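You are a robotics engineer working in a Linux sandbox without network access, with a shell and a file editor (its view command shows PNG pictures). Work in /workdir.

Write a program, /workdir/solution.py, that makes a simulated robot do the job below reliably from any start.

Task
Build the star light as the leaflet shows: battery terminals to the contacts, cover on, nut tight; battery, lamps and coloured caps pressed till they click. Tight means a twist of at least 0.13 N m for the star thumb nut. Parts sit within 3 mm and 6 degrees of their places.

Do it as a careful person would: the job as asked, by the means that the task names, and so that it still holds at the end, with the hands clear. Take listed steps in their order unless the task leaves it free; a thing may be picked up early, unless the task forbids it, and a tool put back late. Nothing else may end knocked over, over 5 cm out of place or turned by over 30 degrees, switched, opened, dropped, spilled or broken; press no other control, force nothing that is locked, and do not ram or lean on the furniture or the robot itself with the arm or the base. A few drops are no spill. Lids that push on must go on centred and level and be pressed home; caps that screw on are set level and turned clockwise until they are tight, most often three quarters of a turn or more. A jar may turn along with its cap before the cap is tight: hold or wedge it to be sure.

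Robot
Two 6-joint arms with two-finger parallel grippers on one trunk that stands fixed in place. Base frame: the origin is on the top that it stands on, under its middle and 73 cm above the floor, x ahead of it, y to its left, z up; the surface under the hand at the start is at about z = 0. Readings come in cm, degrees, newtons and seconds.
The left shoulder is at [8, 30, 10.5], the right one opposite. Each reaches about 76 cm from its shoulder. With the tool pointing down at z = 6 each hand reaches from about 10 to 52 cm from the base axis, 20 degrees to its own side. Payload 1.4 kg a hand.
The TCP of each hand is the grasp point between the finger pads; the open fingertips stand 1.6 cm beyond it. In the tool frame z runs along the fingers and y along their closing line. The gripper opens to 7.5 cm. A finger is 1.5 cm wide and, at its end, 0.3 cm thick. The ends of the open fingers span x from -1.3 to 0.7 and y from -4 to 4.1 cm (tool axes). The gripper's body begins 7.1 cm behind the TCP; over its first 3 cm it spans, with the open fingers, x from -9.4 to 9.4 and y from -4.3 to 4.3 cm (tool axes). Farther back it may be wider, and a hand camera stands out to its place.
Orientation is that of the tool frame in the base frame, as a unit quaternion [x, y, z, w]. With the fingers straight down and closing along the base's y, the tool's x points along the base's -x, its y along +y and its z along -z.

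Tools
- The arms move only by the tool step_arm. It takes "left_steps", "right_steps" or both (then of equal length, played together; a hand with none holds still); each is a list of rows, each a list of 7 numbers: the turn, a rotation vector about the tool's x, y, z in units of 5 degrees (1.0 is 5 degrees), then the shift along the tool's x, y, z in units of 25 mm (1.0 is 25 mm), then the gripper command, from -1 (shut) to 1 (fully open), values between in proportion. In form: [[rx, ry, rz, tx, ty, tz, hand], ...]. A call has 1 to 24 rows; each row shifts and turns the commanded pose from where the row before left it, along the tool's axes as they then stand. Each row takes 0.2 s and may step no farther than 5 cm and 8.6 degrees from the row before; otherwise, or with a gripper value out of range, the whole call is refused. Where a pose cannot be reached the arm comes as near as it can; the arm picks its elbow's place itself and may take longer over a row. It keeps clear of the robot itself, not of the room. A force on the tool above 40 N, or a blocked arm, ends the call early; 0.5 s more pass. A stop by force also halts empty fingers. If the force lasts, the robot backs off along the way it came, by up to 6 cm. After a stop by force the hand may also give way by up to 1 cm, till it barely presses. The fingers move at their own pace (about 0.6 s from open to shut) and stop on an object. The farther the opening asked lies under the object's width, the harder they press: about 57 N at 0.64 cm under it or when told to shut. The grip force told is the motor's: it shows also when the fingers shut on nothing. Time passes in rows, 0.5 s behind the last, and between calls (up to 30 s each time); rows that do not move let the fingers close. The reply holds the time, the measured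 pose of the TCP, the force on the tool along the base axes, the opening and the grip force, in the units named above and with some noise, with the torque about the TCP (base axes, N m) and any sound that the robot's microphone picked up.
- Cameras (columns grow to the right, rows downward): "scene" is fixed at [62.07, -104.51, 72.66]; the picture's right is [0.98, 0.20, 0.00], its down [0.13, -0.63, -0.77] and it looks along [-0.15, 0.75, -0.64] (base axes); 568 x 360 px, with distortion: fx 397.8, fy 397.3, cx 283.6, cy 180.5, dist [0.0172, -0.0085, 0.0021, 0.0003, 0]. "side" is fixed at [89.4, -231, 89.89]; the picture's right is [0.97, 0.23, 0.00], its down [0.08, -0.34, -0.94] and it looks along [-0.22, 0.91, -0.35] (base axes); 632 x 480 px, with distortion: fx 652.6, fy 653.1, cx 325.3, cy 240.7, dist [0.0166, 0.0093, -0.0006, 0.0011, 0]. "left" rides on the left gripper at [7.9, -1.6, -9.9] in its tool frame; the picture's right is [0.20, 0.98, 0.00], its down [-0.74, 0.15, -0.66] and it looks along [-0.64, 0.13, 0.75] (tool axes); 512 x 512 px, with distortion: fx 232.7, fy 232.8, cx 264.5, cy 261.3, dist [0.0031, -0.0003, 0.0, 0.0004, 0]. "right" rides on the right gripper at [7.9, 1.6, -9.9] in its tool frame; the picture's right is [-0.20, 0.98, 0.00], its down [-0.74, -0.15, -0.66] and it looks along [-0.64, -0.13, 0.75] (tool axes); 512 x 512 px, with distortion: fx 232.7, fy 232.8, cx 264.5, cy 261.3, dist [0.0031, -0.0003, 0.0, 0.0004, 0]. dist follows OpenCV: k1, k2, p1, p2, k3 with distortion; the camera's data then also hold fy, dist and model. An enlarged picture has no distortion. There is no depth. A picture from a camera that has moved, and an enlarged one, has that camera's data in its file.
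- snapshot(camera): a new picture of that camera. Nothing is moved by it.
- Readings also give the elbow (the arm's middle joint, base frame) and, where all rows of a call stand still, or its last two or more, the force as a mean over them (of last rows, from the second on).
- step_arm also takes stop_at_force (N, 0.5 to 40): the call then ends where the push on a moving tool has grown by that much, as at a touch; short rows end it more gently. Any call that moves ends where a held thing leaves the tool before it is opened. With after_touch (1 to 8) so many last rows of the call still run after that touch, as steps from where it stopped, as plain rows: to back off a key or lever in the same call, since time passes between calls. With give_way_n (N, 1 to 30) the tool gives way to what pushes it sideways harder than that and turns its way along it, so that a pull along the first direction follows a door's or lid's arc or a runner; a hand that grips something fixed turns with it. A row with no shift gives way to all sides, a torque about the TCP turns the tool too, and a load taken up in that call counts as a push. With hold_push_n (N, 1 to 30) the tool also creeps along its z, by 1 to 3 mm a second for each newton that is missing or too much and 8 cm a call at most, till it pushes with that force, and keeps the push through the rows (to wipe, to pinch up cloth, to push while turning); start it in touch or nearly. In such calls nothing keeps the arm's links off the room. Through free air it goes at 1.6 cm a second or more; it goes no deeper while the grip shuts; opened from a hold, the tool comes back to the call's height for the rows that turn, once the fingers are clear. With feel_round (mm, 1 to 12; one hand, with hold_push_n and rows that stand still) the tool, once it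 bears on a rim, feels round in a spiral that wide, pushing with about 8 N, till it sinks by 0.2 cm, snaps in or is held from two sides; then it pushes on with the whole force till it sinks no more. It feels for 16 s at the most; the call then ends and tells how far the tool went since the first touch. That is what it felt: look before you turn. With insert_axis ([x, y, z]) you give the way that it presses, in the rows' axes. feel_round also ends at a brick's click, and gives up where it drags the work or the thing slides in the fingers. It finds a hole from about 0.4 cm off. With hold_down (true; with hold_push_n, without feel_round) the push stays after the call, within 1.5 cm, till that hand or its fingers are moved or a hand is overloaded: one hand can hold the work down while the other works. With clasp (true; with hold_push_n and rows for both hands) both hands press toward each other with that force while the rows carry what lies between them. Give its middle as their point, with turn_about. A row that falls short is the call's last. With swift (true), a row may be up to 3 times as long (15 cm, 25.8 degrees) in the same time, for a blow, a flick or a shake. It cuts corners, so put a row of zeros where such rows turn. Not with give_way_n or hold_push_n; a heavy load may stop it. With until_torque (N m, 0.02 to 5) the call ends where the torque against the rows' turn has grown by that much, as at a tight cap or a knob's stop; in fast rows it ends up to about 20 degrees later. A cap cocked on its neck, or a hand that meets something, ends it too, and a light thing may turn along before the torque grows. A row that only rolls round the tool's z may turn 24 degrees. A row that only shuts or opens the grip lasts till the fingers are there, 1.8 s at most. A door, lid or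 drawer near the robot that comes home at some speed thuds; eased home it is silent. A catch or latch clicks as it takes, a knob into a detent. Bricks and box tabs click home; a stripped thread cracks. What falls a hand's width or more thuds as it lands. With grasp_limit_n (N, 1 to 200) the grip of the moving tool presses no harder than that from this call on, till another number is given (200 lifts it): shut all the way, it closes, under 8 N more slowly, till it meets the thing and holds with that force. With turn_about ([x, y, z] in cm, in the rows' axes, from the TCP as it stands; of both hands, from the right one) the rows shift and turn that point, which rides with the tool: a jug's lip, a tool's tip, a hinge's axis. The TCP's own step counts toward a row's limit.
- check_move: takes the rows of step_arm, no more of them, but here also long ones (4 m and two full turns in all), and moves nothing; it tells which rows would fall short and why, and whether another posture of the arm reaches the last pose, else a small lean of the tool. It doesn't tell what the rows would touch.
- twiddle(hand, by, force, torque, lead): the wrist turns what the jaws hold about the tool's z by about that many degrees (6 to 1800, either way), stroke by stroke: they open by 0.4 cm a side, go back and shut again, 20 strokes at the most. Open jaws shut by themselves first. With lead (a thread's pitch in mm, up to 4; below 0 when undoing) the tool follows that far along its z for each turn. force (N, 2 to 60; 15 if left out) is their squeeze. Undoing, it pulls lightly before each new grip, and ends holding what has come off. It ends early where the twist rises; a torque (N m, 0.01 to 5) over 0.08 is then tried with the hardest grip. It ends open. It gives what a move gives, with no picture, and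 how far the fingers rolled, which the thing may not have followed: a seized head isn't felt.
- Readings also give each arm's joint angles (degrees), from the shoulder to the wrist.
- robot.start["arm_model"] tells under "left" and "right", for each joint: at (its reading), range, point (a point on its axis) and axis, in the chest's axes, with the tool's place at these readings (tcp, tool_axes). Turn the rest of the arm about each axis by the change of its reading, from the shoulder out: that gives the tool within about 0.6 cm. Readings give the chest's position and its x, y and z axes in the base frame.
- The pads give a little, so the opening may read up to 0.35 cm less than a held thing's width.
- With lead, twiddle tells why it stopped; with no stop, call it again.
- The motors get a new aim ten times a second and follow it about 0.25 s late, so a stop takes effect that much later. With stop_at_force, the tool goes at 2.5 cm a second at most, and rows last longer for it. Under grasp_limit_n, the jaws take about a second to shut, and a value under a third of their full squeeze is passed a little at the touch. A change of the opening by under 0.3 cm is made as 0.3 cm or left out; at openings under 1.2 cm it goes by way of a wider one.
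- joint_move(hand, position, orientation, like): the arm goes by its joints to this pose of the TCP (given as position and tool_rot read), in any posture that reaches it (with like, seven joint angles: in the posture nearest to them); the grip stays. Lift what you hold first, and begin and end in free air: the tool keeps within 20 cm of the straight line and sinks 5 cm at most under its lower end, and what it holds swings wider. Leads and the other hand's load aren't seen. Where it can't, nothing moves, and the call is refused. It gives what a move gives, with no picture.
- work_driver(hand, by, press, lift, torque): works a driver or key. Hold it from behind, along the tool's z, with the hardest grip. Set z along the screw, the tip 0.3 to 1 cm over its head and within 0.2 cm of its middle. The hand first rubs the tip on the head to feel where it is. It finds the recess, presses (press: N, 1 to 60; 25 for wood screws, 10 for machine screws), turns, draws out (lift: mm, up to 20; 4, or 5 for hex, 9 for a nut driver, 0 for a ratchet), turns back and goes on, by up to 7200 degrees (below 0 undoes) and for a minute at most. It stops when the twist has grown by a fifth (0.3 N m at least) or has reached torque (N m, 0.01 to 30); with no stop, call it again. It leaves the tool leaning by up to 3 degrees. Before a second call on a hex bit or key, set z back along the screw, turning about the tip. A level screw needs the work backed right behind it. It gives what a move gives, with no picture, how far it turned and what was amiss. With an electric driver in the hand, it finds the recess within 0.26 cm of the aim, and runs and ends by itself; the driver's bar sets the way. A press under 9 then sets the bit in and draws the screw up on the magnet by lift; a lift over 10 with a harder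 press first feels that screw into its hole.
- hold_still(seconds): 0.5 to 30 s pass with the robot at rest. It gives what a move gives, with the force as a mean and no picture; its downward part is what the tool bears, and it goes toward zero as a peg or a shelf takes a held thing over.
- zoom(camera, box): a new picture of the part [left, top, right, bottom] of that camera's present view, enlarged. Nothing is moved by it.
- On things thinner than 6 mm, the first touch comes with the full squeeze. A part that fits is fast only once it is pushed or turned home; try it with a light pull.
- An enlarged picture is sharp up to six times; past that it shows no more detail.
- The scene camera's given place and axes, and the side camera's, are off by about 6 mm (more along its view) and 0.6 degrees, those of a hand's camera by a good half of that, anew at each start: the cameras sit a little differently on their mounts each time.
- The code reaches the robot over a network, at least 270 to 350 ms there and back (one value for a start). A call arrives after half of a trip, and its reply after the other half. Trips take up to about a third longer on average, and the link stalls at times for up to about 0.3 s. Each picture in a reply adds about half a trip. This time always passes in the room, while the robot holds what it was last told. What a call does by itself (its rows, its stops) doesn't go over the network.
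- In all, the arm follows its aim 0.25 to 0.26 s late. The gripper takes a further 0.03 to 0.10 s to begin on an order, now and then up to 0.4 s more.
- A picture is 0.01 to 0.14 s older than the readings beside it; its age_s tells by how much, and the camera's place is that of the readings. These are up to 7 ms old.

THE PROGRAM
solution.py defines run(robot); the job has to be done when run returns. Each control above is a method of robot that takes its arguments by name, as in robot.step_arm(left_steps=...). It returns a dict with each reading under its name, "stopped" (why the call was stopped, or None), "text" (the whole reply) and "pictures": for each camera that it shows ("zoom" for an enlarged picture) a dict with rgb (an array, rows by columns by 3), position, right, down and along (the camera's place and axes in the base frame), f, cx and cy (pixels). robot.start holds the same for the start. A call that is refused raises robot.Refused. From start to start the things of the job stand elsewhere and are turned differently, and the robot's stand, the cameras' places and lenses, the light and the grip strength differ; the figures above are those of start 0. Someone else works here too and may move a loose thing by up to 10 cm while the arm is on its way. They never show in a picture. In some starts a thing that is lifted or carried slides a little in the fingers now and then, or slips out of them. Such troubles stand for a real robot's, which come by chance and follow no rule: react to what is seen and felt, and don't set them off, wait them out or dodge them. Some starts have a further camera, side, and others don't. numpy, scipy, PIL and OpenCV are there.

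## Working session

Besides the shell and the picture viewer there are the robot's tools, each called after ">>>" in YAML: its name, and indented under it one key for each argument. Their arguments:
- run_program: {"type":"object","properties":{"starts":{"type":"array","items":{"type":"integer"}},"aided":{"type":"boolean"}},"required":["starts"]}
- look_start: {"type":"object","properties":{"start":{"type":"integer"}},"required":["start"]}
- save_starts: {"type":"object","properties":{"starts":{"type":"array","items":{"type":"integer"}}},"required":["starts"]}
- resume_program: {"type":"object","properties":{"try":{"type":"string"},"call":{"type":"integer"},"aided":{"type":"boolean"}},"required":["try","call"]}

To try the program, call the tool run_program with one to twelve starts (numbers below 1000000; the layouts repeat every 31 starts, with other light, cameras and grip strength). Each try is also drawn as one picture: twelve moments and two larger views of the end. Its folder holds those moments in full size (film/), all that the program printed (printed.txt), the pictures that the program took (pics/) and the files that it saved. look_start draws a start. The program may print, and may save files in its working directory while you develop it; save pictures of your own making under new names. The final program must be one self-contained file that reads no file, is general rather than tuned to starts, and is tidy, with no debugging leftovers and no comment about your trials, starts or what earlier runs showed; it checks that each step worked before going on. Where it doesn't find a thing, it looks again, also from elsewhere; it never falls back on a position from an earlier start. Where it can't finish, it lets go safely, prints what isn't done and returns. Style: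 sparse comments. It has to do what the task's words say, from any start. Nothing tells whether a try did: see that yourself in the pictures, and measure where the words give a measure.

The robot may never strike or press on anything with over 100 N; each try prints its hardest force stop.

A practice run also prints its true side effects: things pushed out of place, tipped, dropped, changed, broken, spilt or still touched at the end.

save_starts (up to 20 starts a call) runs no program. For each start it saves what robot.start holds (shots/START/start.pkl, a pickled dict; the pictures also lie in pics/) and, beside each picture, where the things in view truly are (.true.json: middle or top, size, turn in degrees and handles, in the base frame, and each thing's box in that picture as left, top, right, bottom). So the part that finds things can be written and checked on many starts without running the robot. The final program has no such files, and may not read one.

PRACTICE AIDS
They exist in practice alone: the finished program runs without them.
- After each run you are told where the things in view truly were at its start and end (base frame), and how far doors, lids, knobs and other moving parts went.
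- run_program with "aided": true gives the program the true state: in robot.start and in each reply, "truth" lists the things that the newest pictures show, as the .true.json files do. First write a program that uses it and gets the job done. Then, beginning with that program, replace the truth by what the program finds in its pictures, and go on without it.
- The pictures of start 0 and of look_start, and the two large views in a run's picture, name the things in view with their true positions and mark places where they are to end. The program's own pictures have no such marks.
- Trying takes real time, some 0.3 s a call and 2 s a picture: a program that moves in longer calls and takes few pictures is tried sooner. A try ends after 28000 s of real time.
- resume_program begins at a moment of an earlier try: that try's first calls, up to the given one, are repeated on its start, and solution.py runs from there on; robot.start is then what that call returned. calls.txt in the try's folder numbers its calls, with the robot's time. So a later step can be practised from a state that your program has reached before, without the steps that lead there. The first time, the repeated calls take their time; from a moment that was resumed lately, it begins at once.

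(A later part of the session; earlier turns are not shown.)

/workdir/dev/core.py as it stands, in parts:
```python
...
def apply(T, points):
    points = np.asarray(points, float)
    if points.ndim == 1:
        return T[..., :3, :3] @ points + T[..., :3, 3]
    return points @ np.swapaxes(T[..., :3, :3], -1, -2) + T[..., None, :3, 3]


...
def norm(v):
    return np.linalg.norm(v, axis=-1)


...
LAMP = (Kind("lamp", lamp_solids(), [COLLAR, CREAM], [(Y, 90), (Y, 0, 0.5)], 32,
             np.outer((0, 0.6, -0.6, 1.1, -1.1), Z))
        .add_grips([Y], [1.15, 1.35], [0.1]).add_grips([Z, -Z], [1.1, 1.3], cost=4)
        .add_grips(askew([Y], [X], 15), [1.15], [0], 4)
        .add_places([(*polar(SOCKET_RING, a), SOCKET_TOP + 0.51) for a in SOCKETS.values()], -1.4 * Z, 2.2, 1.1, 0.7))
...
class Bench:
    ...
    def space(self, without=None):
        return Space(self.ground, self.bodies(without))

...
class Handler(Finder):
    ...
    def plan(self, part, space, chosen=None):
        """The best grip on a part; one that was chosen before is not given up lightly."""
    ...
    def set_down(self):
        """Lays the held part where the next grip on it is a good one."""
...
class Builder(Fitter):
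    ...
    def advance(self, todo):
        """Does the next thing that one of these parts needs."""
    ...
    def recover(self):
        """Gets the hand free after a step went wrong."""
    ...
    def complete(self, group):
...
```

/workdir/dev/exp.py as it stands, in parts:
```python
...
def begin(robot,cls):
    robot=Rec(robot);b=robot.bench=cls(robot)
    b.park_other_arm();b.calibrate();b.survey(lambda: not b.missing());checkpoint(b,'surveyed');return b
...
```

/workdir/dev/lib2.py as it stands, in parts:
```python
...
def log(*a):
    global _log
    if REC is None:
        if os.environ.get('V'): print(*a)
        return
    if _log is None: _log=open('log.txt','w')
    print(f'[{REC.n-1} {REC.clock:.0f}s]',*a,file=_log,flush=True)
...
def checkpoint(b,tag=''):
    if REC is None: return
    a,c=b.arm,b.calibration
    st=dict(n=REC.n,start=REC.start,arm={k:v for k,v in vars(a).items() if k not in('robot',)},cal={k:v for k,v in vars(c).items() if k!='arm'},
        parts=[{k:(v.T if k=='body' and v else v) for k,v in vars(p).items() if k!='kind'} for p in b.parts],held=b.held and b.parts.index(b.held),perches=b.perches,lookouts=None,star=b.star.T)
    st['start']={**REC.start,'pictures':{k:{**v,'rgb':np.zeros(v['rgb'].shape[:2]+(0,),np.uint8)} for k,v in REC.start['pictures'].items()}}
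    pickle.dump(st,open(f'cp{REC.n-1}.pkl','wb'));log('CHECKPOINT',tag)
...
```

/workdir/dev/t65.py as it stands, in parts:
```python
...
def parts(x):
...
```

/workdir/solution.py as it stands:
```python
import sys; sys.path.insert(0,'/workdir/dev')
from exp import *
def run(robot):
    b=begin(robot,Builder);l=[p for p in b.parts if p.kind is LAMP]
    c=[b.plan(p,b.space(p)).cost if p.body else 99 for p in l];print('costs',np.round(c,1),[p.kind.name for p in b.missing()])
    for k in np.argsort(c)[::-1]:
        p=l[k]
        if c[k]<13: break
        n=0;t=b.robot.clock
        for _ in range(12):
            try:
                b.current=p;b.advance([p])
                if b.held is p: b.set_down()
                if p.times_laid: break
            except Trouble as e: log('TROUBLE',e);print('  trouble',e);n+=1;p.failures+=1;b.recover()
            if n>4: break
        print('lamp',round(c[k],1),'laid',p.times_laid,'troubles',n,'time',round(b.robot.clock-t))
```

>>> run_program:
  starts: [113,144,206,268,299,330,361,392,423,454]

```text
start 113: the program ran to its end; ended at 337 s after 106 calls; force stops 0; side effects: none; picture: runs/052_start113/film.png
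truly, at the start (base frame, cm): star battery cover middle [21.1, -2.7, 2.1], turned -69.0 degrees; block battery middle [21.3, 9.9, 1.5], turned -57.0 degrees; star thumb nut middle [19.9, -12.8, 1.6], turned -132.0 degrees; push-in lamp middle [14.4, -10.2, 1.7], turned -61.0 degrees; red lamp cap middle [64.4, -28.8, 2.8], turned 166.0 degrees; push-in lamp middle [26.6, 10.4, 1.7], turned -55.0 degrees; green lamp cap middle [75.0, -45.9, 1.9], turned 48.0 degrees; push-in lamp middle [29.9, -4.4, 1.7], turned 28.0 degrees; yellow lamp cap middle [72.9, -32.6, 2.8], turned -81.0 degrees; push-in lamp middle [6.4, 0.1, 0.8], turned 156.0 degrees; blue lamp cap middle [56.5, -43.3, 2.8], turned -61.0 degrees; push-in lamp middle [17.6, -7.4, 1.7], turned -22.0 degrees; pink lamp cap middle [48.5, -42.3, 2.8], turned 161.0 degrees; kraft party bag middle [43.9, 21.3, 6.4]; star light case middle [43.6, -17.2, 3.3], turned -45.0 degrees; star light kit board middle [43.3, -17.5, 1.1], turned -45.0 degrees
truly, at the end (base frame, cm): star battery cover middle [25.3, -8.5, 2.1], turned 135.0 degrees; block battery middle [21.3, 9.8, 1.5], turned -57.0 degrees; star thumb nut middle [19.9, -12.8, 1.6], turned -132.0 degrees; push-in lamp middle [14.4, -10.2, 1.7], turned -61.0 degrees; red lamp cap middle [64.4, -28.8, 2.8], turned 166.0 degrees; push-in lamp middle [26.6, 10.4, 1.7], turned -55.0 degrees; green lamp cap middle [75.0, -45.9, 1.9], turned 48.0 degrees; push-in lamp middle [29.9, -4.4, 1.7], turned 28.0 degrees; yellow lamp cap middle [72.9, -32.6, 2.8], turned -81.0 degrees; push-in lamp middle [52.5, -36.2, 1.7], turned -17.0 degrees; blue lamp cap middle [56.5, -43.3, 2.8], turned -60.0 degrees; push-in lamp middle [17.6, -7.4, 1.7], turned -22.0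 degrees; pink lamp cap middle [48.5, -42.4, 2.8], turned 161.0 degrees; star light case middle [43.6, -17.2, 3.3], turned -45.0 degrees; star light kit board middle [43.4, -17.5, 1.1], turned -45.0 degrees; favour box middle [10.5, 58.1, 3.3], turned 50.0 degrees
costs [31.  10.7  8.2 11.4  8.3] []
  trouble the lamp was not gripped
lamp 31.0 laid 1 troubles 1 time 172

start 144: the program ran to its end; ended at 357 s after 94 calls; force stops 0; side effects: none; picture: runs/052_start144/film.png
truly, at the start (base frame, cm): star battery cover middle [21.1, -2.7, 2.1], turned -69.0 degrees; block battery middle [21.3, 9.9, 1.5], turned -57.0 degrees; star thumb nut middle [19.9, -12.8, 1.6], turned -132.0 degrees; push-in lamp middle [14.4, -10.2, 1.7], turned -61.0 degrees; red lamp cap middle [64.4, -28.8, 2.8], turned 166.0 degrees; push-in lamp middle [26.6, 10.4, 1.7], turned -55.0 degrees; green lamp cap middle [75.0, -45.9, 1.9], turned 48.0 degrees; push-in lamp middle [29.9, -4.4, 1.7], turned 28.0 degrees; yellow lamp cap middle [72.9, -32.6, 2.8], turned -81.0 degrees; push-in lamp middle [6.4, 0.1, 0.8], turned 156.0 degrees; blue lamp cap middle [56.5, -43.3, 2.8], turned -61.0 degrees; push-in lamp middle [17.6, -7.4, 1.7], turned -22.0 degrees; pink lamp cap middle [48.5, -42.3, 2.8], turned 161.0 degrees; kraft party bag middle [43.9, 21.3, 6.4]; star light case middle [43.6, -17.2, 3.3], turned -45.0 degrees; star light kit board middle [43.3, -17.5, 1.1], turned -45.0 degrees
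truly, at the end (base frame, cm): star battery cover middle [21.1, -2.7, 2.1], turned -69.0 degrees; block battery middle [21.3, 9.9, 1.5], turned -57.0 degrees; star thumb nut middle [19.9, -12.8, 1.6], turned -132.0 degrees; push-in lamp middle [14.4, -10.2, 1.7], turned -61.0 degrees; red lamp cap middle [64.4, -28.8, 2.8], turned 166.0 degrees; push-in lamp middle [26.6, 10.4, 1.7], turned -55.0 degrees; green lamp cap middle [75.0, -45.9, 1.9], turned 48.0 degrees; push-in lamp middle [29.9, -4.4, 1.7], turned 28.0 degrees; yellow lamp cap middle [72.9, -32.6, 2.8], turned -81.0 degrees; push-in lamp middle [4.6, -3.8, 0.8], turned 164.0 degrees; blue lamp cap middle [56.5, -43.3, 2.8], turned -61.0 degrees; push-in lamp middle [17.6, -7.4, 1.7], turned -22.0 degrees; pink lamp cap middle [48.5, -42.3, 2.8], turned 161.0 degrees; favour box middle [10.5, 58.1, 3.3], turned 50.0 degrees; star light case middle [43.6, -17.2, 3.3], turned -45.0 degrees; star light kit board middle [43.3, -17.5, 1.1], turned -45.0 degrees
truly, parts that move: car drawer slides from 0 (shut) to 375 (open) mm: 0 at the start, 0 to 0 on the way, 0 at the end
costs [32.4 11.7 11.9  8.6  8.3] []
  trouble the lamp was not gripped
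  trouble no grip on the lamp
  trouble the lamp was not gripped
  trouble no grip on the lamp
  trouble no grip on the lamp
lamp 32.4 laid 0 troubles 5 time 256

start 206: the program ran to its end; ended at 206 s after 62 calls; force stops 0; side effects: none; picture: runs/052_start206/film.png
truly, at the start (base frame, cm): star battery cover middle [21.1, -2.7, 2.1], turned -69.0 degrees; block battery middle [21.3, 9.9, 1.5], turned -57.0 degrees; star thumb nut middle [19.9, -12.8, 1.6], turned -132.0 degrees; push-in lamp middle [14.4, -10.2, 1.7], turned -61.0 degrees; red lamp cap middle [64.4, -28.8, 2.8], turned 166.0 degrees; push-in lamp middle [26.6, 10.4, 1.7], turned -55.0 degrees; green lamp cap middle [75.0, -45.9, 1.9], turned 48.0 degrees; push-in lamp middle [29.9, -4.4, 1.7], turned 28.0 degrees; yellow lamp cap middle [72.9, -32.6, 2.8], turned -81.0 degrees; push-in lamp middle [6.4, 0.1, 0.8], turned 156.0 degrees; blue lamp cap middle [56.5, -43.3, 2.8], turned -61.0 degrees; push-in lamp middle [17.6, -7.4, 1.7], turned -22.0 degrees; pink lamp cap middle [48.5, -42.3, 2.8], turned 161.0 degrees; kraft party bag middle [43.9, 21.3, 6.4]; star light case middle [43.6, -17.2, 3.3], turned -45.0 degrees; star light kit board middle [43.3, -17.5, 1.1], turned -45.0 degrees
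truly, at the end (base frame, cm): star battery cover middle [21.1, -2.7, 2.1], turned -69.0 degrees; block battery middle [21.3, 9.9, 1.5], turned -57.0 degrees; star thumb nut middle [19.9, -12.8, 1.6], turned -132.0 degrees; push-in lamp middle [14.4, -10.2, 1.7], turned -61.0 degrees; red lamp cap middle [64.4, -28.8, 2.8], turned 166.0 degrees; push-in lamp middle [26.6, 10.4, 1.7], turned -55.0 degrees; green lamp cap middle [75.0, -45.9, 1.9], turned 48.0 degrees; push-in lamp middle [29.9, -4.4, 1.7], turned 28.0 degrees; yellow lamp cap middle [72.9, -32.6, 2.8], turned -81.0 degrees; push-in lamp middle [52.8, -35.6, 1.7], turned 13.0 degrees; blue lamp cap middle [56.5, -43.3, 2.8], turned -61.0 degrees; push-in lamp middle [17.6, -7.4, 1.7], turned -22.0 degrees; pink lamp cap middle [48.5, -42.3, 2.8], turned 161.0 degrees; star light case middle [43.6, -17.2, 3.3], turned -45.0 degrees; star light kit board middle [43.3, -17.5, 1.1], turned -45.0 degrees; favour box middle [10.5, 58.1, 3.3], turned 50.0 degrees
truly, parts that move: car drawer slides from 0 (shut) to 375 (open) mm: 0 at the start, 0 to 0 on the way, 0 at the end
costs [11.  31.7  8.9 11.8  8.4] []
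lamp 31.7 laid 1 troubles 0 time 95

start 268: the program ran to its end; ended at 193 s after 64 calls; force stops 0; side effects: none; picture: runs/052_start268/film.png
truly, at the start (base frame, cm): star battery cover middle [21.1, -2.7, 2.1], turned -69.0 degrees; block battery middle [21.3, 9.9, 1.5], turned -57.0 degrees; star thumb nut middle [19.9, -12.8, 1.6], turned -132.0 degrees; push-in lamp middle [14.4, -10.2, 1.7], turned -61.0 degrees; red lamp cap middle [64.4, -28.8, 2.8], turned 166.0 degrees; push-in lamp middle [26.6, 10.4, 1.7], turned -55.0 degrees; green lamp cap middle [75.0, -45.9, 1.9], turned 48.0 degrees; push-in lamp middle [29.9, -4.4, 1.7], turned 28.0 degrees; yellow lamp cap middle [72.9, -32.6, 2.8], turned -81.0 degrees; push-in lamp middle [6.4, 0.1, 0.8], turned 156.0 degrees; blue lamp cap middle [56.5, -43.3, 2.8], turned -61.0 degrees; push-in lamp middle [17.6, -7.4, 1.7], turned -22.0 degrees; pink lamp cap middle [48.5, -42.3, 2.8], turned 161.0 degrees; kraft party bag middle [43.3, 20.9, 5.9]; star light case middle [43.6, -17.2, 3.3], turned -45.0 degrees; star light kit board middle [43.3, -17.5, 1.1], turned -45.0 degrees
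truly, at the end (base frame, cm): star battery cover middle [21.1, -2.7, 2.1], turned -69.0 degrees; block battery middle [21.3, 9.9, 1.5], turned -57.0 degrees; star thumb nut middle [19.9, -12.8, 1.6], turned -132.0 degrees; push-in lamp middle [14.4, -10.2, 1.7], turned -61.0 degrees; red lamp cap middle [64.4, -28.8, 2.8], turned 166.0 degrees; push-in lamp middle [26.6, 10.4, 1.7], turned -55.0 degrees; green lamp cap middle [75.0, -45.9, 1.9], turned 48.0 degrees; push-in lamp middle [29.9, -4.4, 1.7], turned 28.0 degrees; yellow lamp cap middle [72.9, -32.6, 2.8], turned -81.0 degrees; push-in lamp middle [51.9, -35.9, 1.7], turned -175.0 degrees; blue lamp cap middle [56.5, -43.3, 2.8], turned -61.0 degrees; push-in lamp middle [17.6, -7.4, 1.7], turned -22.0 degrees; pink lamp cap middle [48.5, -42.3, 2.8], turned 161.0 degrees; star light case middle [43.6, -17.2, 3.3], turned -45.0 degrees; star light kit board middle [43.3, -17.5, 1.1], turned -45.0 degrees; favour box middle [10.5, 58.1, 3.3], turned 50.0 degrees
costs [30.9 11.7  8.7 12.   8.4] []
lamp 30.9 laid 1 troubles 0 time 91

start 299: the program ran to its end; ended at 203 s after 63 calls; force stops 0; side effects: none; picture: runs/052_start299/film.png
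truly, at the start (base frame, cm): star battery cover middle [21.1, -2.7, 2.1], turned -69.0 degrees; block battery middle [21.3, 9.9, 1.5], turned -57.0 degrees; star thumb nut middle [19.9, -12.8, 1.6], turned -132.0 degrees; push-in lamp middle [14.4, -10.2, 1.7], turned -61.0 degrees; red lamp cap middle [64.4, -28.8, 2.8], turned 166.0 degrees; push-in lamp middle [26.6, 10.4, 1.7], turned -55.0 degrees; green lamp cap middle [75.0, -45.9, 1.9], turned 48.0 degrees; push-in lamp middle [29.9, -4.4, 1.7], turned 28.0 degrees; yellow lamp cap middle [72.9, -32.6, 2.8], turned -81.0 degrees; push-in lamp middle [6.4, 0.1, 0.8], turned 156.0 degrees; blue lamp cap middle [56.5, -43.3, 2.8], turned -61.0 degrees; push-in lamp middle [17.6, -7.4, 1.7], turned -22.0 degrees; pink lamp cap middle [48.5, -42.3, 2.8], turned 161.0 degrees; kraft party bag middle [44.5, 21.2, 5.9]; star light case middle [43.6, -17.2, 3.3], turned -45.0 degrees; star light kit board middle [43.3, -17.5, 1.1], turned -45.0 degrees
truly, at the end (base frame, cm): star battery cover middle [21.1, -2.7, 2.1], turned -69.0 degrees; block battery middle [21.3, 9.9, 1.5], turned -57.0 degrees; star thumb nut middle [19.9, -12.8, 1.6], turned -132.0 degrees; push-in lamp middle [14.4, -10.2, 1.7], turned -61.0 degrees; red lamp cap middle [64.4, -28.8, 2.8], turned 166.0 degrees; push-in lamp middle [26.6, 10.4, 1.7], turned -55.0 degrees; green lamp cap middle [75.0, -45.9, 1.9], turned 48.0 degrees; push-in lamp middle [29.9, -4.4, 1.7], turned 28.0 degrees; yellow lamp cap middle [72.9, -32.6, 2.8], turned -81.0 degrees; push-in lamp middle [52.1, -36.0, 1.7], turned -164.0 degrees; blue lamp cap middle [56.5, -43.3, 2.8], turned -61.0 degrees; push-in lamp middle [17.6, -7.4, 1.7], turned -22.0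 degrees; pink lamp cap middle [48.5, -42.3, 2.8], turned 161.0 degrees; star light case middle [43.6, -17.2, 3.3], turned -45.0 degrees; star light kit board middle [43.3, -17.5, 1.1], turned -45.0 degrees; favour box middle [10.5, 58.1, 3.3], turned 50.0 degrees
costs [32.4 10.7 13.   9.5  8.4] []
lamp 32.4 laid 1 troubles 0 time 94

start 330: the program ran to its end; ended at 199 s after 64 calls; force stops 0; side effects: none; picture: runs/052_start330/film.png
truly, at the start (base frame, cm): star battery cover middle [21.1, -2.7, 2.1], turned -69.0 degrees; block battery middle [21.3, 9.9, 1.5], turned -57.0 degrees; star thumb nut middle [19.9, -12.8, 1.6], turned -132.0 degrees; push-in lamp middle [14.4, -10.2, 1.7], turned -61.0 degrees; red lamp cap middle [64.4, -28.8, 2.8], turned 166.0 degrees; push-in lamp middle [26.6, 10.4, 1.7], turned -55.0 degrees; green lamp cap middle [75.0, -45.9, 1.9], turned 48.0 degrees; push-in lamp middle [29.9, -4.4, 1.7], turned 28.0 degrees; yellow lamp cap middle [72.9, -32.6, 2.8], turned -81.0 degrees; push-in lamp middle [6.4, 0.1, 0.8], turned 156.0 degrees; blue lamp cap middle [56.5, -43.3, 2.8], turned -61.0 degrees; push-in lamp middle [17.6, -7.4, 1.7], turned -22.0 degrees; pink lamp cap middle [48.5, -42.3, 2.8], turned 161.0 degrees; kraft party bag middle [43.9, 21.3, 6.4]; star light case middle [43.6, -17.2, 3.3], turned -45.0 degrees; star light kit board middle [43.3, -17.5, 1.1], turned -45.0 degrees
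truly, at the end (base frame, cm): star battery cover middle [21.1, -2.7, 2.1], turned -69.0 degrees; block battery middle [21.3, 9.9, 1.5], turned -57.0 degrees; star thumb nut middle [19.9, -12.8, 1.6], turned -132.0 degrees; push-in lamp middle [14.4, -10.2, 1.7], turned -61.0 degrees; red lamp cap middle [64.4, -28.8, 2.8], turned 166.0 degrees; push-in lamp middle [26.6, 10.4, 1.7], turned -55.0 degrees; green lamp cap middle [75.0, -45.9, 1.9], turned 48.0 degrees; push-in lamp middle [29.9, -4.4, 1.7], turned 28.0 degrees; yellow lamp cap middle [72.9, -32.6, 2.8], turned -81.0 degrees; push-in lamp middle [26.4, -33.2, 0.8], turned 162.0 degrees; blue lamp cap middle [56.5, -43.3, 2.8], turned -61.0 degrees; push-in lamp middle [17.6, -7.4, 1.7], turned -22.0 degrees; pink lamp cap middle [48.5, -42.3, 2.8], turned 161.0 degrees; star light case middle [43.6, -17.2, 3.3], turned -45.0 degrees; star light kit board middle [43.3, -17.5, 1.1], turned -45.0 degrees; favour box middle [10.5, 58.1, 3.3], turned 50.0 degrees
truly, parts that move: car drawer slides from 0 (shut) to 375 (open) mm: 0 at the start, 0 to 0 on the way, 0 at the end
costs [32.1 12.7 12.9  8.8  8.3] []
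lamp 32.1 laid 1 troubles 0 time 93

start 361: the program ran to its end; ended at 470 s after 153 calls; force stops 0; side effects: none; picture: runs/052_start361/film.png
truly, at the start (base frame, cm): star battery cover middle [21.1, -2.7, 2.1], turned -69.0 degrees; block battery middle [21.3, 9.9, 1.5], turned -57.0 degrees; star thumb nut middle [19.9, -12.8, 1.6], turned -132.0 degrees; push-in lamp middle [14.4, -10.2, 1.7], turned -61.0 degrees; red lamp cap middle [64.4, -28.8, 2.8], turned 166.0 degrees; push-in lamp middle [26.6, 10.4, 1.7], turned -55.0 degrees; green lamp cap middle [75.0, -45.9, 1.9], turned 48.0 degrees; push-in lamp middle [29.9, -4.4, 1.7], turned 28.0 degrees; yellow lamp cap middle [72.9, -32.6, 2.8], turned -81.0 degrees; push-in lamp middle [6.4, 0.1, 0.8], turned 156.0 degrees; blue lamp cap middle [56.5, -43.3, 2.8], turned -61.0 degrees; push-in lamp middle [17.6, -7.4, 1.7], turned -22.0 degrees; pink lamp cap middle [48.5, -42.3, 2.8], turned 161.0 degrees; kraft party bag middle [44.5, 21.2, 5.9]; star light case middle [43.6, -17.2, 3.3], turned -45.0 degrees; star light kit board middle [43.3, -17.5, 1.1], turned -45.0 degrees
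truly, at the end (base frame, cm): star battery cover middle [22.7, -2.7, 2.1], turned 155.0 degrees; block battery middle [21.3, 9.9, 1.5], turned -57.0 degrees; star thumb nut middle [19.9, -12.8, 1.6], turned -132.0 degrees; push-in lamp middle [14.4, -10.2, 1.7], turned -61.0 degrees; red lamp cap middle [64.4, -28.8, 2.8], turned 166.0 degrees; push-in lamp middle [26.6, 10.4, 1.7], turned -55.0 degrees; green lamp cap middle [75.0, -45.9, 1.9], turned 48.0 degrees; push-in lamp middle [29.9, -4.4, 1.7], turned 28.0 degrees; yellow lamp cap middle [72.9, -32.6, 2.8], turned -81.0 degrees; push-in lamp middle [5.8, 0.0, 0.8], turned 133.0 degrees; blue lamp cap middle [56.5, -43.3, 2.8], turned -60.0 degrees; push-in lamp middle [17.6, -7.4, 1.7], turned -22.0 degrees; pink lamp cap middle [48.5, -42.3, 2.8], turned 161.0 degrees; star light kit board middle [43.3, -17.5, 1.1], turned -45.0 degrees; star light case middle [43.6, -17.2, 3.3], turned -45.0 degrees; favour box middle [10.5, 58.1, 3.3], turned 50.0 degrees
costs [ 9.8  8.6 31.  10.7  8.5] []
  trouble the lamp was not gripped
  trouble the lamp was not gripped
  trouble the lamp has moved
  trouble no grip on the lamp
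lamp 31.0 laid 0 troubles 4 time 373

start 392: the program ran to its end; ended at 320 s after 82 calls; force stops 0; side effects: none; picture: runs/052_start392/film.png
truly, at the start (base frame, cm): star battery cover middle [21.1, -2.7, 2.1], turned -69.0 degrees; block battery middle [21.3, 9.9, 1.5], turned -57.0 degrees; star thumb nut middle [19.9, -12.8, 1.6], turned -132.0 degrees; push-in lamp middle [14.4, -10.2, 1.7], turned -61.0 degrees; red lamp cap middle [64.4, -28.8, 2.8], turned 166.0 degrees; push-in lamp middle [26.6, 10.4, 1.7], turned -55.0 degrees; green lamp cap middle [75.0, -45.9, 1.9], turned 48.0 degrees; push-in lamp middle [29.9, -4.4, 1.7], turned 28.0 degrees; yellow lamp cap middle [72.9, -32.6, 2.8], turned -81.0 degrees; push-in lamp middle [6.4, 0.1, 0.8], turned 156.0 degrees; blue lamp cap middle [56.5, -43.3, 2.8], turned -61.0 degrees; push-in lamp middle [17.6, -7.4, 1.7], turned -22.0 degrees; pink lamp cap middle [48.5, -42.3, 2.8], turned 161.0 degrees; kraft party bag middle [43.9, 21.3, 6.4]; star light case middle [43.6, -17.2, 3.3], turned -45.0 degrees; star light kit board middle [43.3, -17.5, 1.1], turned -45.0 degrees
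truly, at the end (base frame, cm): star battery cover middle [21.1, -2.7, 2.1], turned -69.0 degrees; block battery middle [21.3, 9.9, 1.5], turned -57.0 degrees; star thumb nut middle [19.9, -12.8, 1.6], turned -132.0 degrees; push-in lamp middle [14.4, -10.2, 1.7], turned -61.0 degrees; red lamp cap middle [64.4, -28.8, 2.8], turned 166.0 degrees; push-in lamp middle [26.6, 10.4, 1.7], turned -55.0 degrees; green lamp cap middle [75.0, -45.9, 1.9], turned 48.0 degrees; push-in lamp middle [29.9, -4.4, 1.7], turned 28.0 degrees; yellow lamp cap middle [72.9, -32.6, 2.8], turned -81.0 degrees; push-in lamp middle [5.9, -1.4, 0.8], turned -31.0 degrees; blue lamp cap middle [56.5, -43.3, 2.8], turned -61.0 degrees; push-in lamp middle [17.6, -7.4, 1.7], turned -22.0 degrees; pink lamp cap middle [48.5, -42.3, 2.8], turned 161.0 degrees; favour box middle [10.5, 58.1, 3.3], turned 50.0 degrees; star light case middle [43.6, -17.2, 3.3], turned -45.0 degrees; star light kit board middle [43.3, -17.5, 1.1], turned -45.0 degrees
costs [10.8 11.5 27.7  8.5  8.6] []
  trouble the lamp was not gripped
  trouble no grip on the lamp
  trouble no grip on the lamp
  trouble no grip on the lamp
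  trouble no grip on the lamp
lamp 27.7 laid 0 troubles 5 time 223

start 423: the program ran to its end; ended at 396 s after 110 calls; force stops 0; side effects: none; picture: runs/052_start423/film.png
truly, at the start (base frame, cm): star battery cover middle [21.1, -2.7, 2.1], turned -69.0 degrees; block battery middle [21.3, 9.9, 1.5], turned -57.0 degrees; star thumb nut middle [19.9, -12.8, 1.6], turned -132.0 degrees; push-in lamp middle [14.4, -10.2, 1.7], turned -61.0 degrees; red lamp cap middle [64.4, -28.8, 2.8], turned 166.0 degrees; push-in lamp middle [26.6, 10.4, 1.7], turned -55.0 degrees; green lamp cap middle [75.0, -45.9, 1.9], turned 48.0 degrees; push-in lamp middle [29.9, -4.4, 1.7], turned 28.0 degrees; yellow lamp cap middle [72.9, -32.6, 2.8], turned -81.0 degrees; push-in lamp middle [6.4, 0.1, 0.8], turned 156.0 degrees; blue lamp cap middle [56.5, -43.3, 2.8], turned -61.0 degrees; push-in lamp middle [17.6, -7.4, 1.7], turned -22.0 degrees; pink lamp cap middle [48.5, -42.3, 2.8], turned 161.0 degrees; kraft party bag middle [43.9, 21.3, 6.4]; star light case middle [43.6, -17.2, 3.3], turned -45.0 degrees; star light kit board middle [43.3, -17.5, 1.1], turned -45.0 degrees
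truly, at the end (base frame, cm): star battery cover middle [25.4, -8.4, 2.1], turned -45.0 degrees; block battery middle [21.3, 9.9, 1.5], turned -57.0 degrees; star thumb nut middle [19.9, -12.8, 1.6], turned -132.0 degrees; push-in lamp middle [14.4, -10.2, 1.7], turned -61.0 degrees; red lamp cap middle [64.4, -28.8, 2.8], turned 166.0 degrees; push-in lamp middle [26.6, 10.4, 1.7], turned -55.0 degrees; green lamp cap middle [75.0, -45.9, 1.9], turned 48.0 degrees; push-in lamp middle [29.9, -4.4, 1.7], turned 28.0 degrees; yellow lamp cap middle [72.9, -32.6, 2.8], turned -81.0 degrees; push-in lamp middle [27.0, -33.7, 0.8], turned -30.0 degrees; blue lamp cap middle [56.5, -43.3, 2.8], turned -60.0 degrees; push-in lamp middle [17.6, -7.4, 1.7], turned -22.0 degrees; pink lamp cap middle [48.5, -42.3, 2.8], turned 161.0 degrees; star light case middle [43.6, -17.2, 3.3], turned -45.0 degrees; star light kit board middle [43.3, -17.5, 1.1], turned -45.0 degrees; favour box middle [10.5, 58.1, 3.3], turned 50.0 degrees
truly, parts that move: car drawer slides from 0 (shut) to 375 (open) mm: 0 at the start, 0 to 0 on the way, 0 at the end
costs [31.4 10.6  8.6 10.9  8.3] []
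  trouble the lamp was not gripped
  trouble no grip on the lamp
  trouble no grip on the lamp
lamp 31.4 laid 1 troubles 3 time 288

start 454: the program ran to its end; ended at 186 s after 56 calls; force stops 0; side effects: none; picture: runs/052_start454/film.png
truly, at the start (base frame, cm): star battery cover middle [21.1, -2.7, 2.1], turned -69.0 degrees; block battery middle [21.3, 9.9, 1.5], turned -57.0 degrees; star thumb nut middle [19.9, -12.8, 1.6], turned -132.0 degrees; push-in lamp middle [14.4, -10.2, 1.7], turned -61.0 degrees; red lamp cap middle [64.4, -28.8, 2.8], turned 166.0 degrees; push-in lamp middle [26.6, 10.4, 1.7], turned -55.0 degrees; green lamp cap middle [75.0, -45.9, 1.9], turned 48.0 degrees; push-in lamp middle [29.9, -4.4, 1.7], turned 28.0 degrees; yellow lamp cap middle [72.9, -32.6, 2.8], turned -81.0 degrees; push-in lamp middle [6.4, 0.1, 0.8], turned 156.0 degrees; blue lamp cap middle [56.5, -43.3, 2.8], turned -61.0 degrees; push-in lamp middle [17.6, -7.4, 1.7], turned -22.0 degrees; pink lamp cap middle [48.5, -42.3, 2.8], turned 161.0 degrees; kraft party bag middle [43.9, 21.3, 6.4]; star light case middle [43.6, -17.2, 3.3], turned -45.0 degrees; star light kit board middle [43.3, -17.5, 1.1], turned -45.0 degrees
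truly, at the end (base frame, cm): star battery cover middle [21.1, -2.7, 2.1], turned -69.0 degrees; block battery middle [21.3, 9.9, 1.5], turned -57.0 degrees; star thumb nut middle [19.9, -12.8, 1.6], turned -132.0 degrees; push-in lamp middle [14.4, -10.2, 1.7], turned -61.0 degrees; red lamp cap middle [64.4, -28.8, 2.8], turned 166.0 degrees; push-in lamp middle [26.6, 10.4, 1.7], turned -55.0 degrees; green lamp cap middle [75.0, -45.9, 1.9], turned 48.0 degrees; push-in lamp middle [29.9, -4.4, 1.7], turned 28.0 degrees; yellow lamp cap middle [72.9, -32.6, 2.8], turned -81.0 degrees; push-in lamp middle [26.8, -34.6, 0.8], turned -156.0 degrees; blue lamp cap middle [56.5, -43.3, 2.8], turned -61.0 degrees; push-in lamp middle [17.6, -7.4, 1.7], turned -22.0 degrees; pink lamp cap middle [48.5, -42.3, 2.8], turned 161.0 degrees; star light case middle [43.6, -17.2, 3.3], turned -45.0 degrees; star light kit board middle [43.3, -17.5, 1.1], turned -45.0 degrees; favour box middle [10.5, 58.1, 3.3], turned 50.0 degrees
truly, parts that move: car drawer slides from 0 (shut) to 375 (open) mm: 0 at the start, 0 to 0 on the way, 0 at the end
costs [29.5 10.7 11.8  8.4  8.9] []
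lamp 29.5 laid 1 troubles 0 time 85
```

```bash
cd /workdir; for s in 113 144 361 392 423 206 268; do echo == $s; grep -E "plan lamp|closed|at grip|deep|shove|TROUBLE|STOP|confirm lamp.*-3[5-9]" runs/052_start$s/log.txt | head -9 | cut -c1-170; done
```

```text
== 113
[33 85s] confirm lamp 0.28 0.32 [-0.01 -0.02  0.07  2.6   4.92  0.12] [-38.2  -12.22   0.84] [-1.   -0.02  0.03]
[60 197s] confirm lamp 0.42 0.43 [ 0.07  0.2   0.03 -0.22 -0.46 -0.04] [-38.37 -12.26   0.79] [-1.   -0.02  0.01]
[61 197s] confirm lamp 0.44 0.43 [ 0.01  0.01 -0.   -0.2  -0.07 -0.05] [-38.39 -12.26   0.77] [-1.   -0.02  0.02]
[61 197s] plan lamp 35.6 open 3.05 width 2.35 False tool z [-0.15 -0.42 -0.89] y [-0.97  0.23  0.05] [ -0.31   0.74   0.33   2.82   0.77 -34.09]
[67 223s]   at grip [ 0.02  0.04 -0.04] [ 0.16 -0.24 -0.8 ] [ 2.5  3.9 -0.2]
[68 225s]   deep [-0.05  0.02 -0.41] [ 2.8 -0.8  6.3]
[69 227s]   closed 0.0 2.35 0.7 [ 0.23 -0.15 -0.48]
[69 227s] TROUBLE the lamp was not gripped
[83 270s]   at grip [-0.05 -0.04 -0.04] [-0.11  0.12 -0.27] [-0.9  0.4  1.1]
== 144
[43 152s] confirm lamp 0.68 0.68 [ 0.06  0.07  0.   -1.71  0.4  -0.31] [-38.62 -12.34   0.7 ] [-1.   -0.02  0.03]
[43 152s] plan lamp 32.4 open 3.28 width 2.28 False tool z [-0.15 -0.42 -0.89] y [-0.97  0.23  0.05] [-0.02  0.06  0.13  0.    0.    0.  ]
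[47 176s]   at grip [-0.03  0.05 -0.02] [ 0.58  0.45 -0.56] [ 2.1  2.4 -0.1]
[48 178s]   deep [-0.08  0.02 -0.19] [4.9 4.1 6.1]
[50 181s]   deep [-0.06  0.02 -0.22] [3.  1.  4.7]
[51 182s]   closed 0.0 2.28 7.5 [ 0.03 -0.04 -0.28]
[51 182s] TROUBLE the lamp was not gripped
[59 226s] shove lamp inf None
[59 226s] TROUBLE no grip on the lamp
== 361
[44 146s] confirm lamp 0.14 0.46 [ 0.07  0.4   0.31  4.72  4.24 20.31] [-38.54 -12.3    0.75] [-0.94  0.34  0.  ]
[44 146s] plan lamp 33.5 open 3.33 width 2.33 False tool z [-0.15 -0.42 -0.89] y [-0.97  0.23  0.05] [ -0.21   0.95   0.11   0.22  -0.04 -35.44]
[53 172s]   at grip [-0.01  0.05 -0.05] [-0.31 -0.67 -0.64] [0.  1.1 1.8]
[54 174s]   deep [-0.03  0.01 -0.3 ] [2.4 0.9 5.9]
[56 178s]   deep [ 0.   -0.01 -0.31] [-0.2 -2.7  4.7]
[57 179s]   closed 0.0 2.33 5.7 [ 0.07  0.03 -0.39]
[57 179s] TROUBLE the lamp was not gripped
[68 202s] confirm lamp 0.44 0.46 [ 0.12 -0.07 -0.11  0.79  0.1  -0.01] [-35.87 -14.4    0.65] [-1.  0. -0.]
[68 202s] plan lamp 25.1 open 4.47 width 2.87 False tool z [-0.7  -0.05 -0.71] y [ 0.02 -1.    0.05] [-0.01 -0.13  0.    0.12 -0.01  0.13]
== 392
[45 142s] confirm lamp 0.68 0.68 [ 0.03  0.25  0.   -2.22  0.71 -0.36] [-38.45 -12.43   0.89] [-1.    0.    0.05]
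[45 142s] plan lamp 32.6 open 3.32 width 2.32 False tool z [-0.18 -0.39 -0.9 ] y [-0.97  0.23  0.09] [ 0.16  0.05  0.23 -1.99 -1.63  5.38]
[51 166s]   at grip [ 0.05 -0.05  0.05] [-0.07  0.16  0.04] [ 2.7  4.2 -1.1]
[52 168s]   deep [ 0.01  0.01 -0.17] [3.2 1.2 6.3]
[54 172s]   deep [ 0.04 -0.02 -0.23] [4.7 4.6 6. ]
[55 174s]   closed 0.0 2.32 23.7 [ 0.05  0.02 -0.36]
[55 174s] TROUBLE the lamp was not gripped
[63 217s] shove lamp inf None
[63 217s] TROUBLE no grip on the lamp
== 423
[47 157s] confirm lamp 0.4 0.44 [ 0.06  0.29  0.19 -0.53  1.16  0.09] [-38.66 -12.27   0.79] [-1.    0.03  0.04]
[48 157s] confirm lamp 0.41 0.44 [0.03 0.03 0.01 0.42 0.14 0.09] [-38.71 -12.27   0.77] [-1.    0.03  0.03]
[48 157s] plan lamp 34.4 open 3.34 width 2.34 False tool z [-0.15 -0.42 -0.89] y [-0.97  0.23  0.05] [ -0.19   0.83   0.11   0.17  -0.03 -35.33]
[54 183s]   at grip [ 0.06 -0.03  0.02] [ 0.09 -0.02 -0.18] [ 2.1  4.3 -0.6]
[55 185s]   deep [-0.02  0.01 -0.34] [3.  1.5 6.8]
[57 188s]   deep [ 0.06 -0.02 -0.35] [1.9 0.3 3.9]
[58 190s]   closed 0.0 2.34 21.4 [ 0.04  0.08 -0.41]
[58 190s] TROUBLE the lamp was not gripped
[69 232s] confirm lamp 0.4 0.41 [-0.03 -0.21 -0.03 -2.35 -1.26  0.11] [-38.11 -13.22   0.73] [-0.7   0.71  0.09]
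== 206
[47 162s] confirm lamp 0.46 0.48 [0.01 0.29 0.14 0.48 1.59 0.05] [-38.69 -12.32   0.8 ] [-1.    0.01  0.01]
[47 162s] plan lamp 34.3 open 3.34 width 2.34 False tool z [-0.15 -0.42 -0.89] y [-0.97  0.23  0.05] [ -0.25   0.88   0.24   2.85   0.76 -34.15]
[52 185s]   at grip [ 0.14 -0.04 -0.08] [ 0.38  0.49 -1.07] [1.4 1.2 0.9]
[53 187s]   deep [ 0.06  0.01 -0.27] [ 0.7 -2.2  3.3]
[55 191s]   deep [ 0.   -0.02 -0.27] [ 0.8 -2.5  2.9]
[56 192s]   closed 1.12 2.34 30.6 [-0.1  -0.05 -0.29]
== 268
[47 151s] confirm lamp 0.46 0.49 [ 0.06  0.04 -0.01 -1.08  0.09 -0.17] [-38.66 -12.35   0.73] [-1.   -0.02  0.05]
[47 151s] plan lamp 30.4 open 3.3 width 2.3 False tool z [-0.15 -0.42 -0.89] y [-0.97  0.23  0.05] [-0.01  0.03  0.11  0.04  0.   -0.08]
[54 173s]   at grip [ 0.14 -0.18  0.09] [-0.19 -0.02 -0.19] [ 2.5  3.7 -0.3]
[55 175s]   deep [ 0.1  -0.19 -0.2 ] [3.5 0.6 6.6]
[57 178s]   deep [ 0.13 -0.22 -0.23] [ 1.6 -4.1  3.7]
[58 180s]   closed 1.09 2.3 28.2 [ 0.26 -0.27 -0.26]
```

```bash
cd /workdir; cat > dev/wrap_mast.py <<'E'
import sys; sys.path.insert(0,'/workdir/dev')
from exp import *
def run(robot):
    b=begin(robot,Builder);b.complete([b.parts[1]])
    l=[p for p in b.parts if p.kind is LAMP and p.body]
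    p=min(l,key=lambda p:norm(apply(b.arm.kit,p.body.p)[:2]));x=apply(b.arm.kit,p.body.p);c=b.plan(p,b.space(p)).cost
    n=0;t=b.robot.clock
    for _ in range(16):
        try:
            b.current=p;b.advance([p]);checkpoint(b)
            if b.held is p: b.set_down()
            if p.times_laid: break
        except Trouble as e: log('TROUBLE',e);print('  trouble',e);n+=1;p.failures+=1;b.recover()
        if n>4: break
    print('lamp',x,round(c,1),'laid',p.times_laid,'troubles',n,'time',round(b.robot.clock-t))
E
cp dev/wrap_mast.py solution.py
```

```text
(no output)
```

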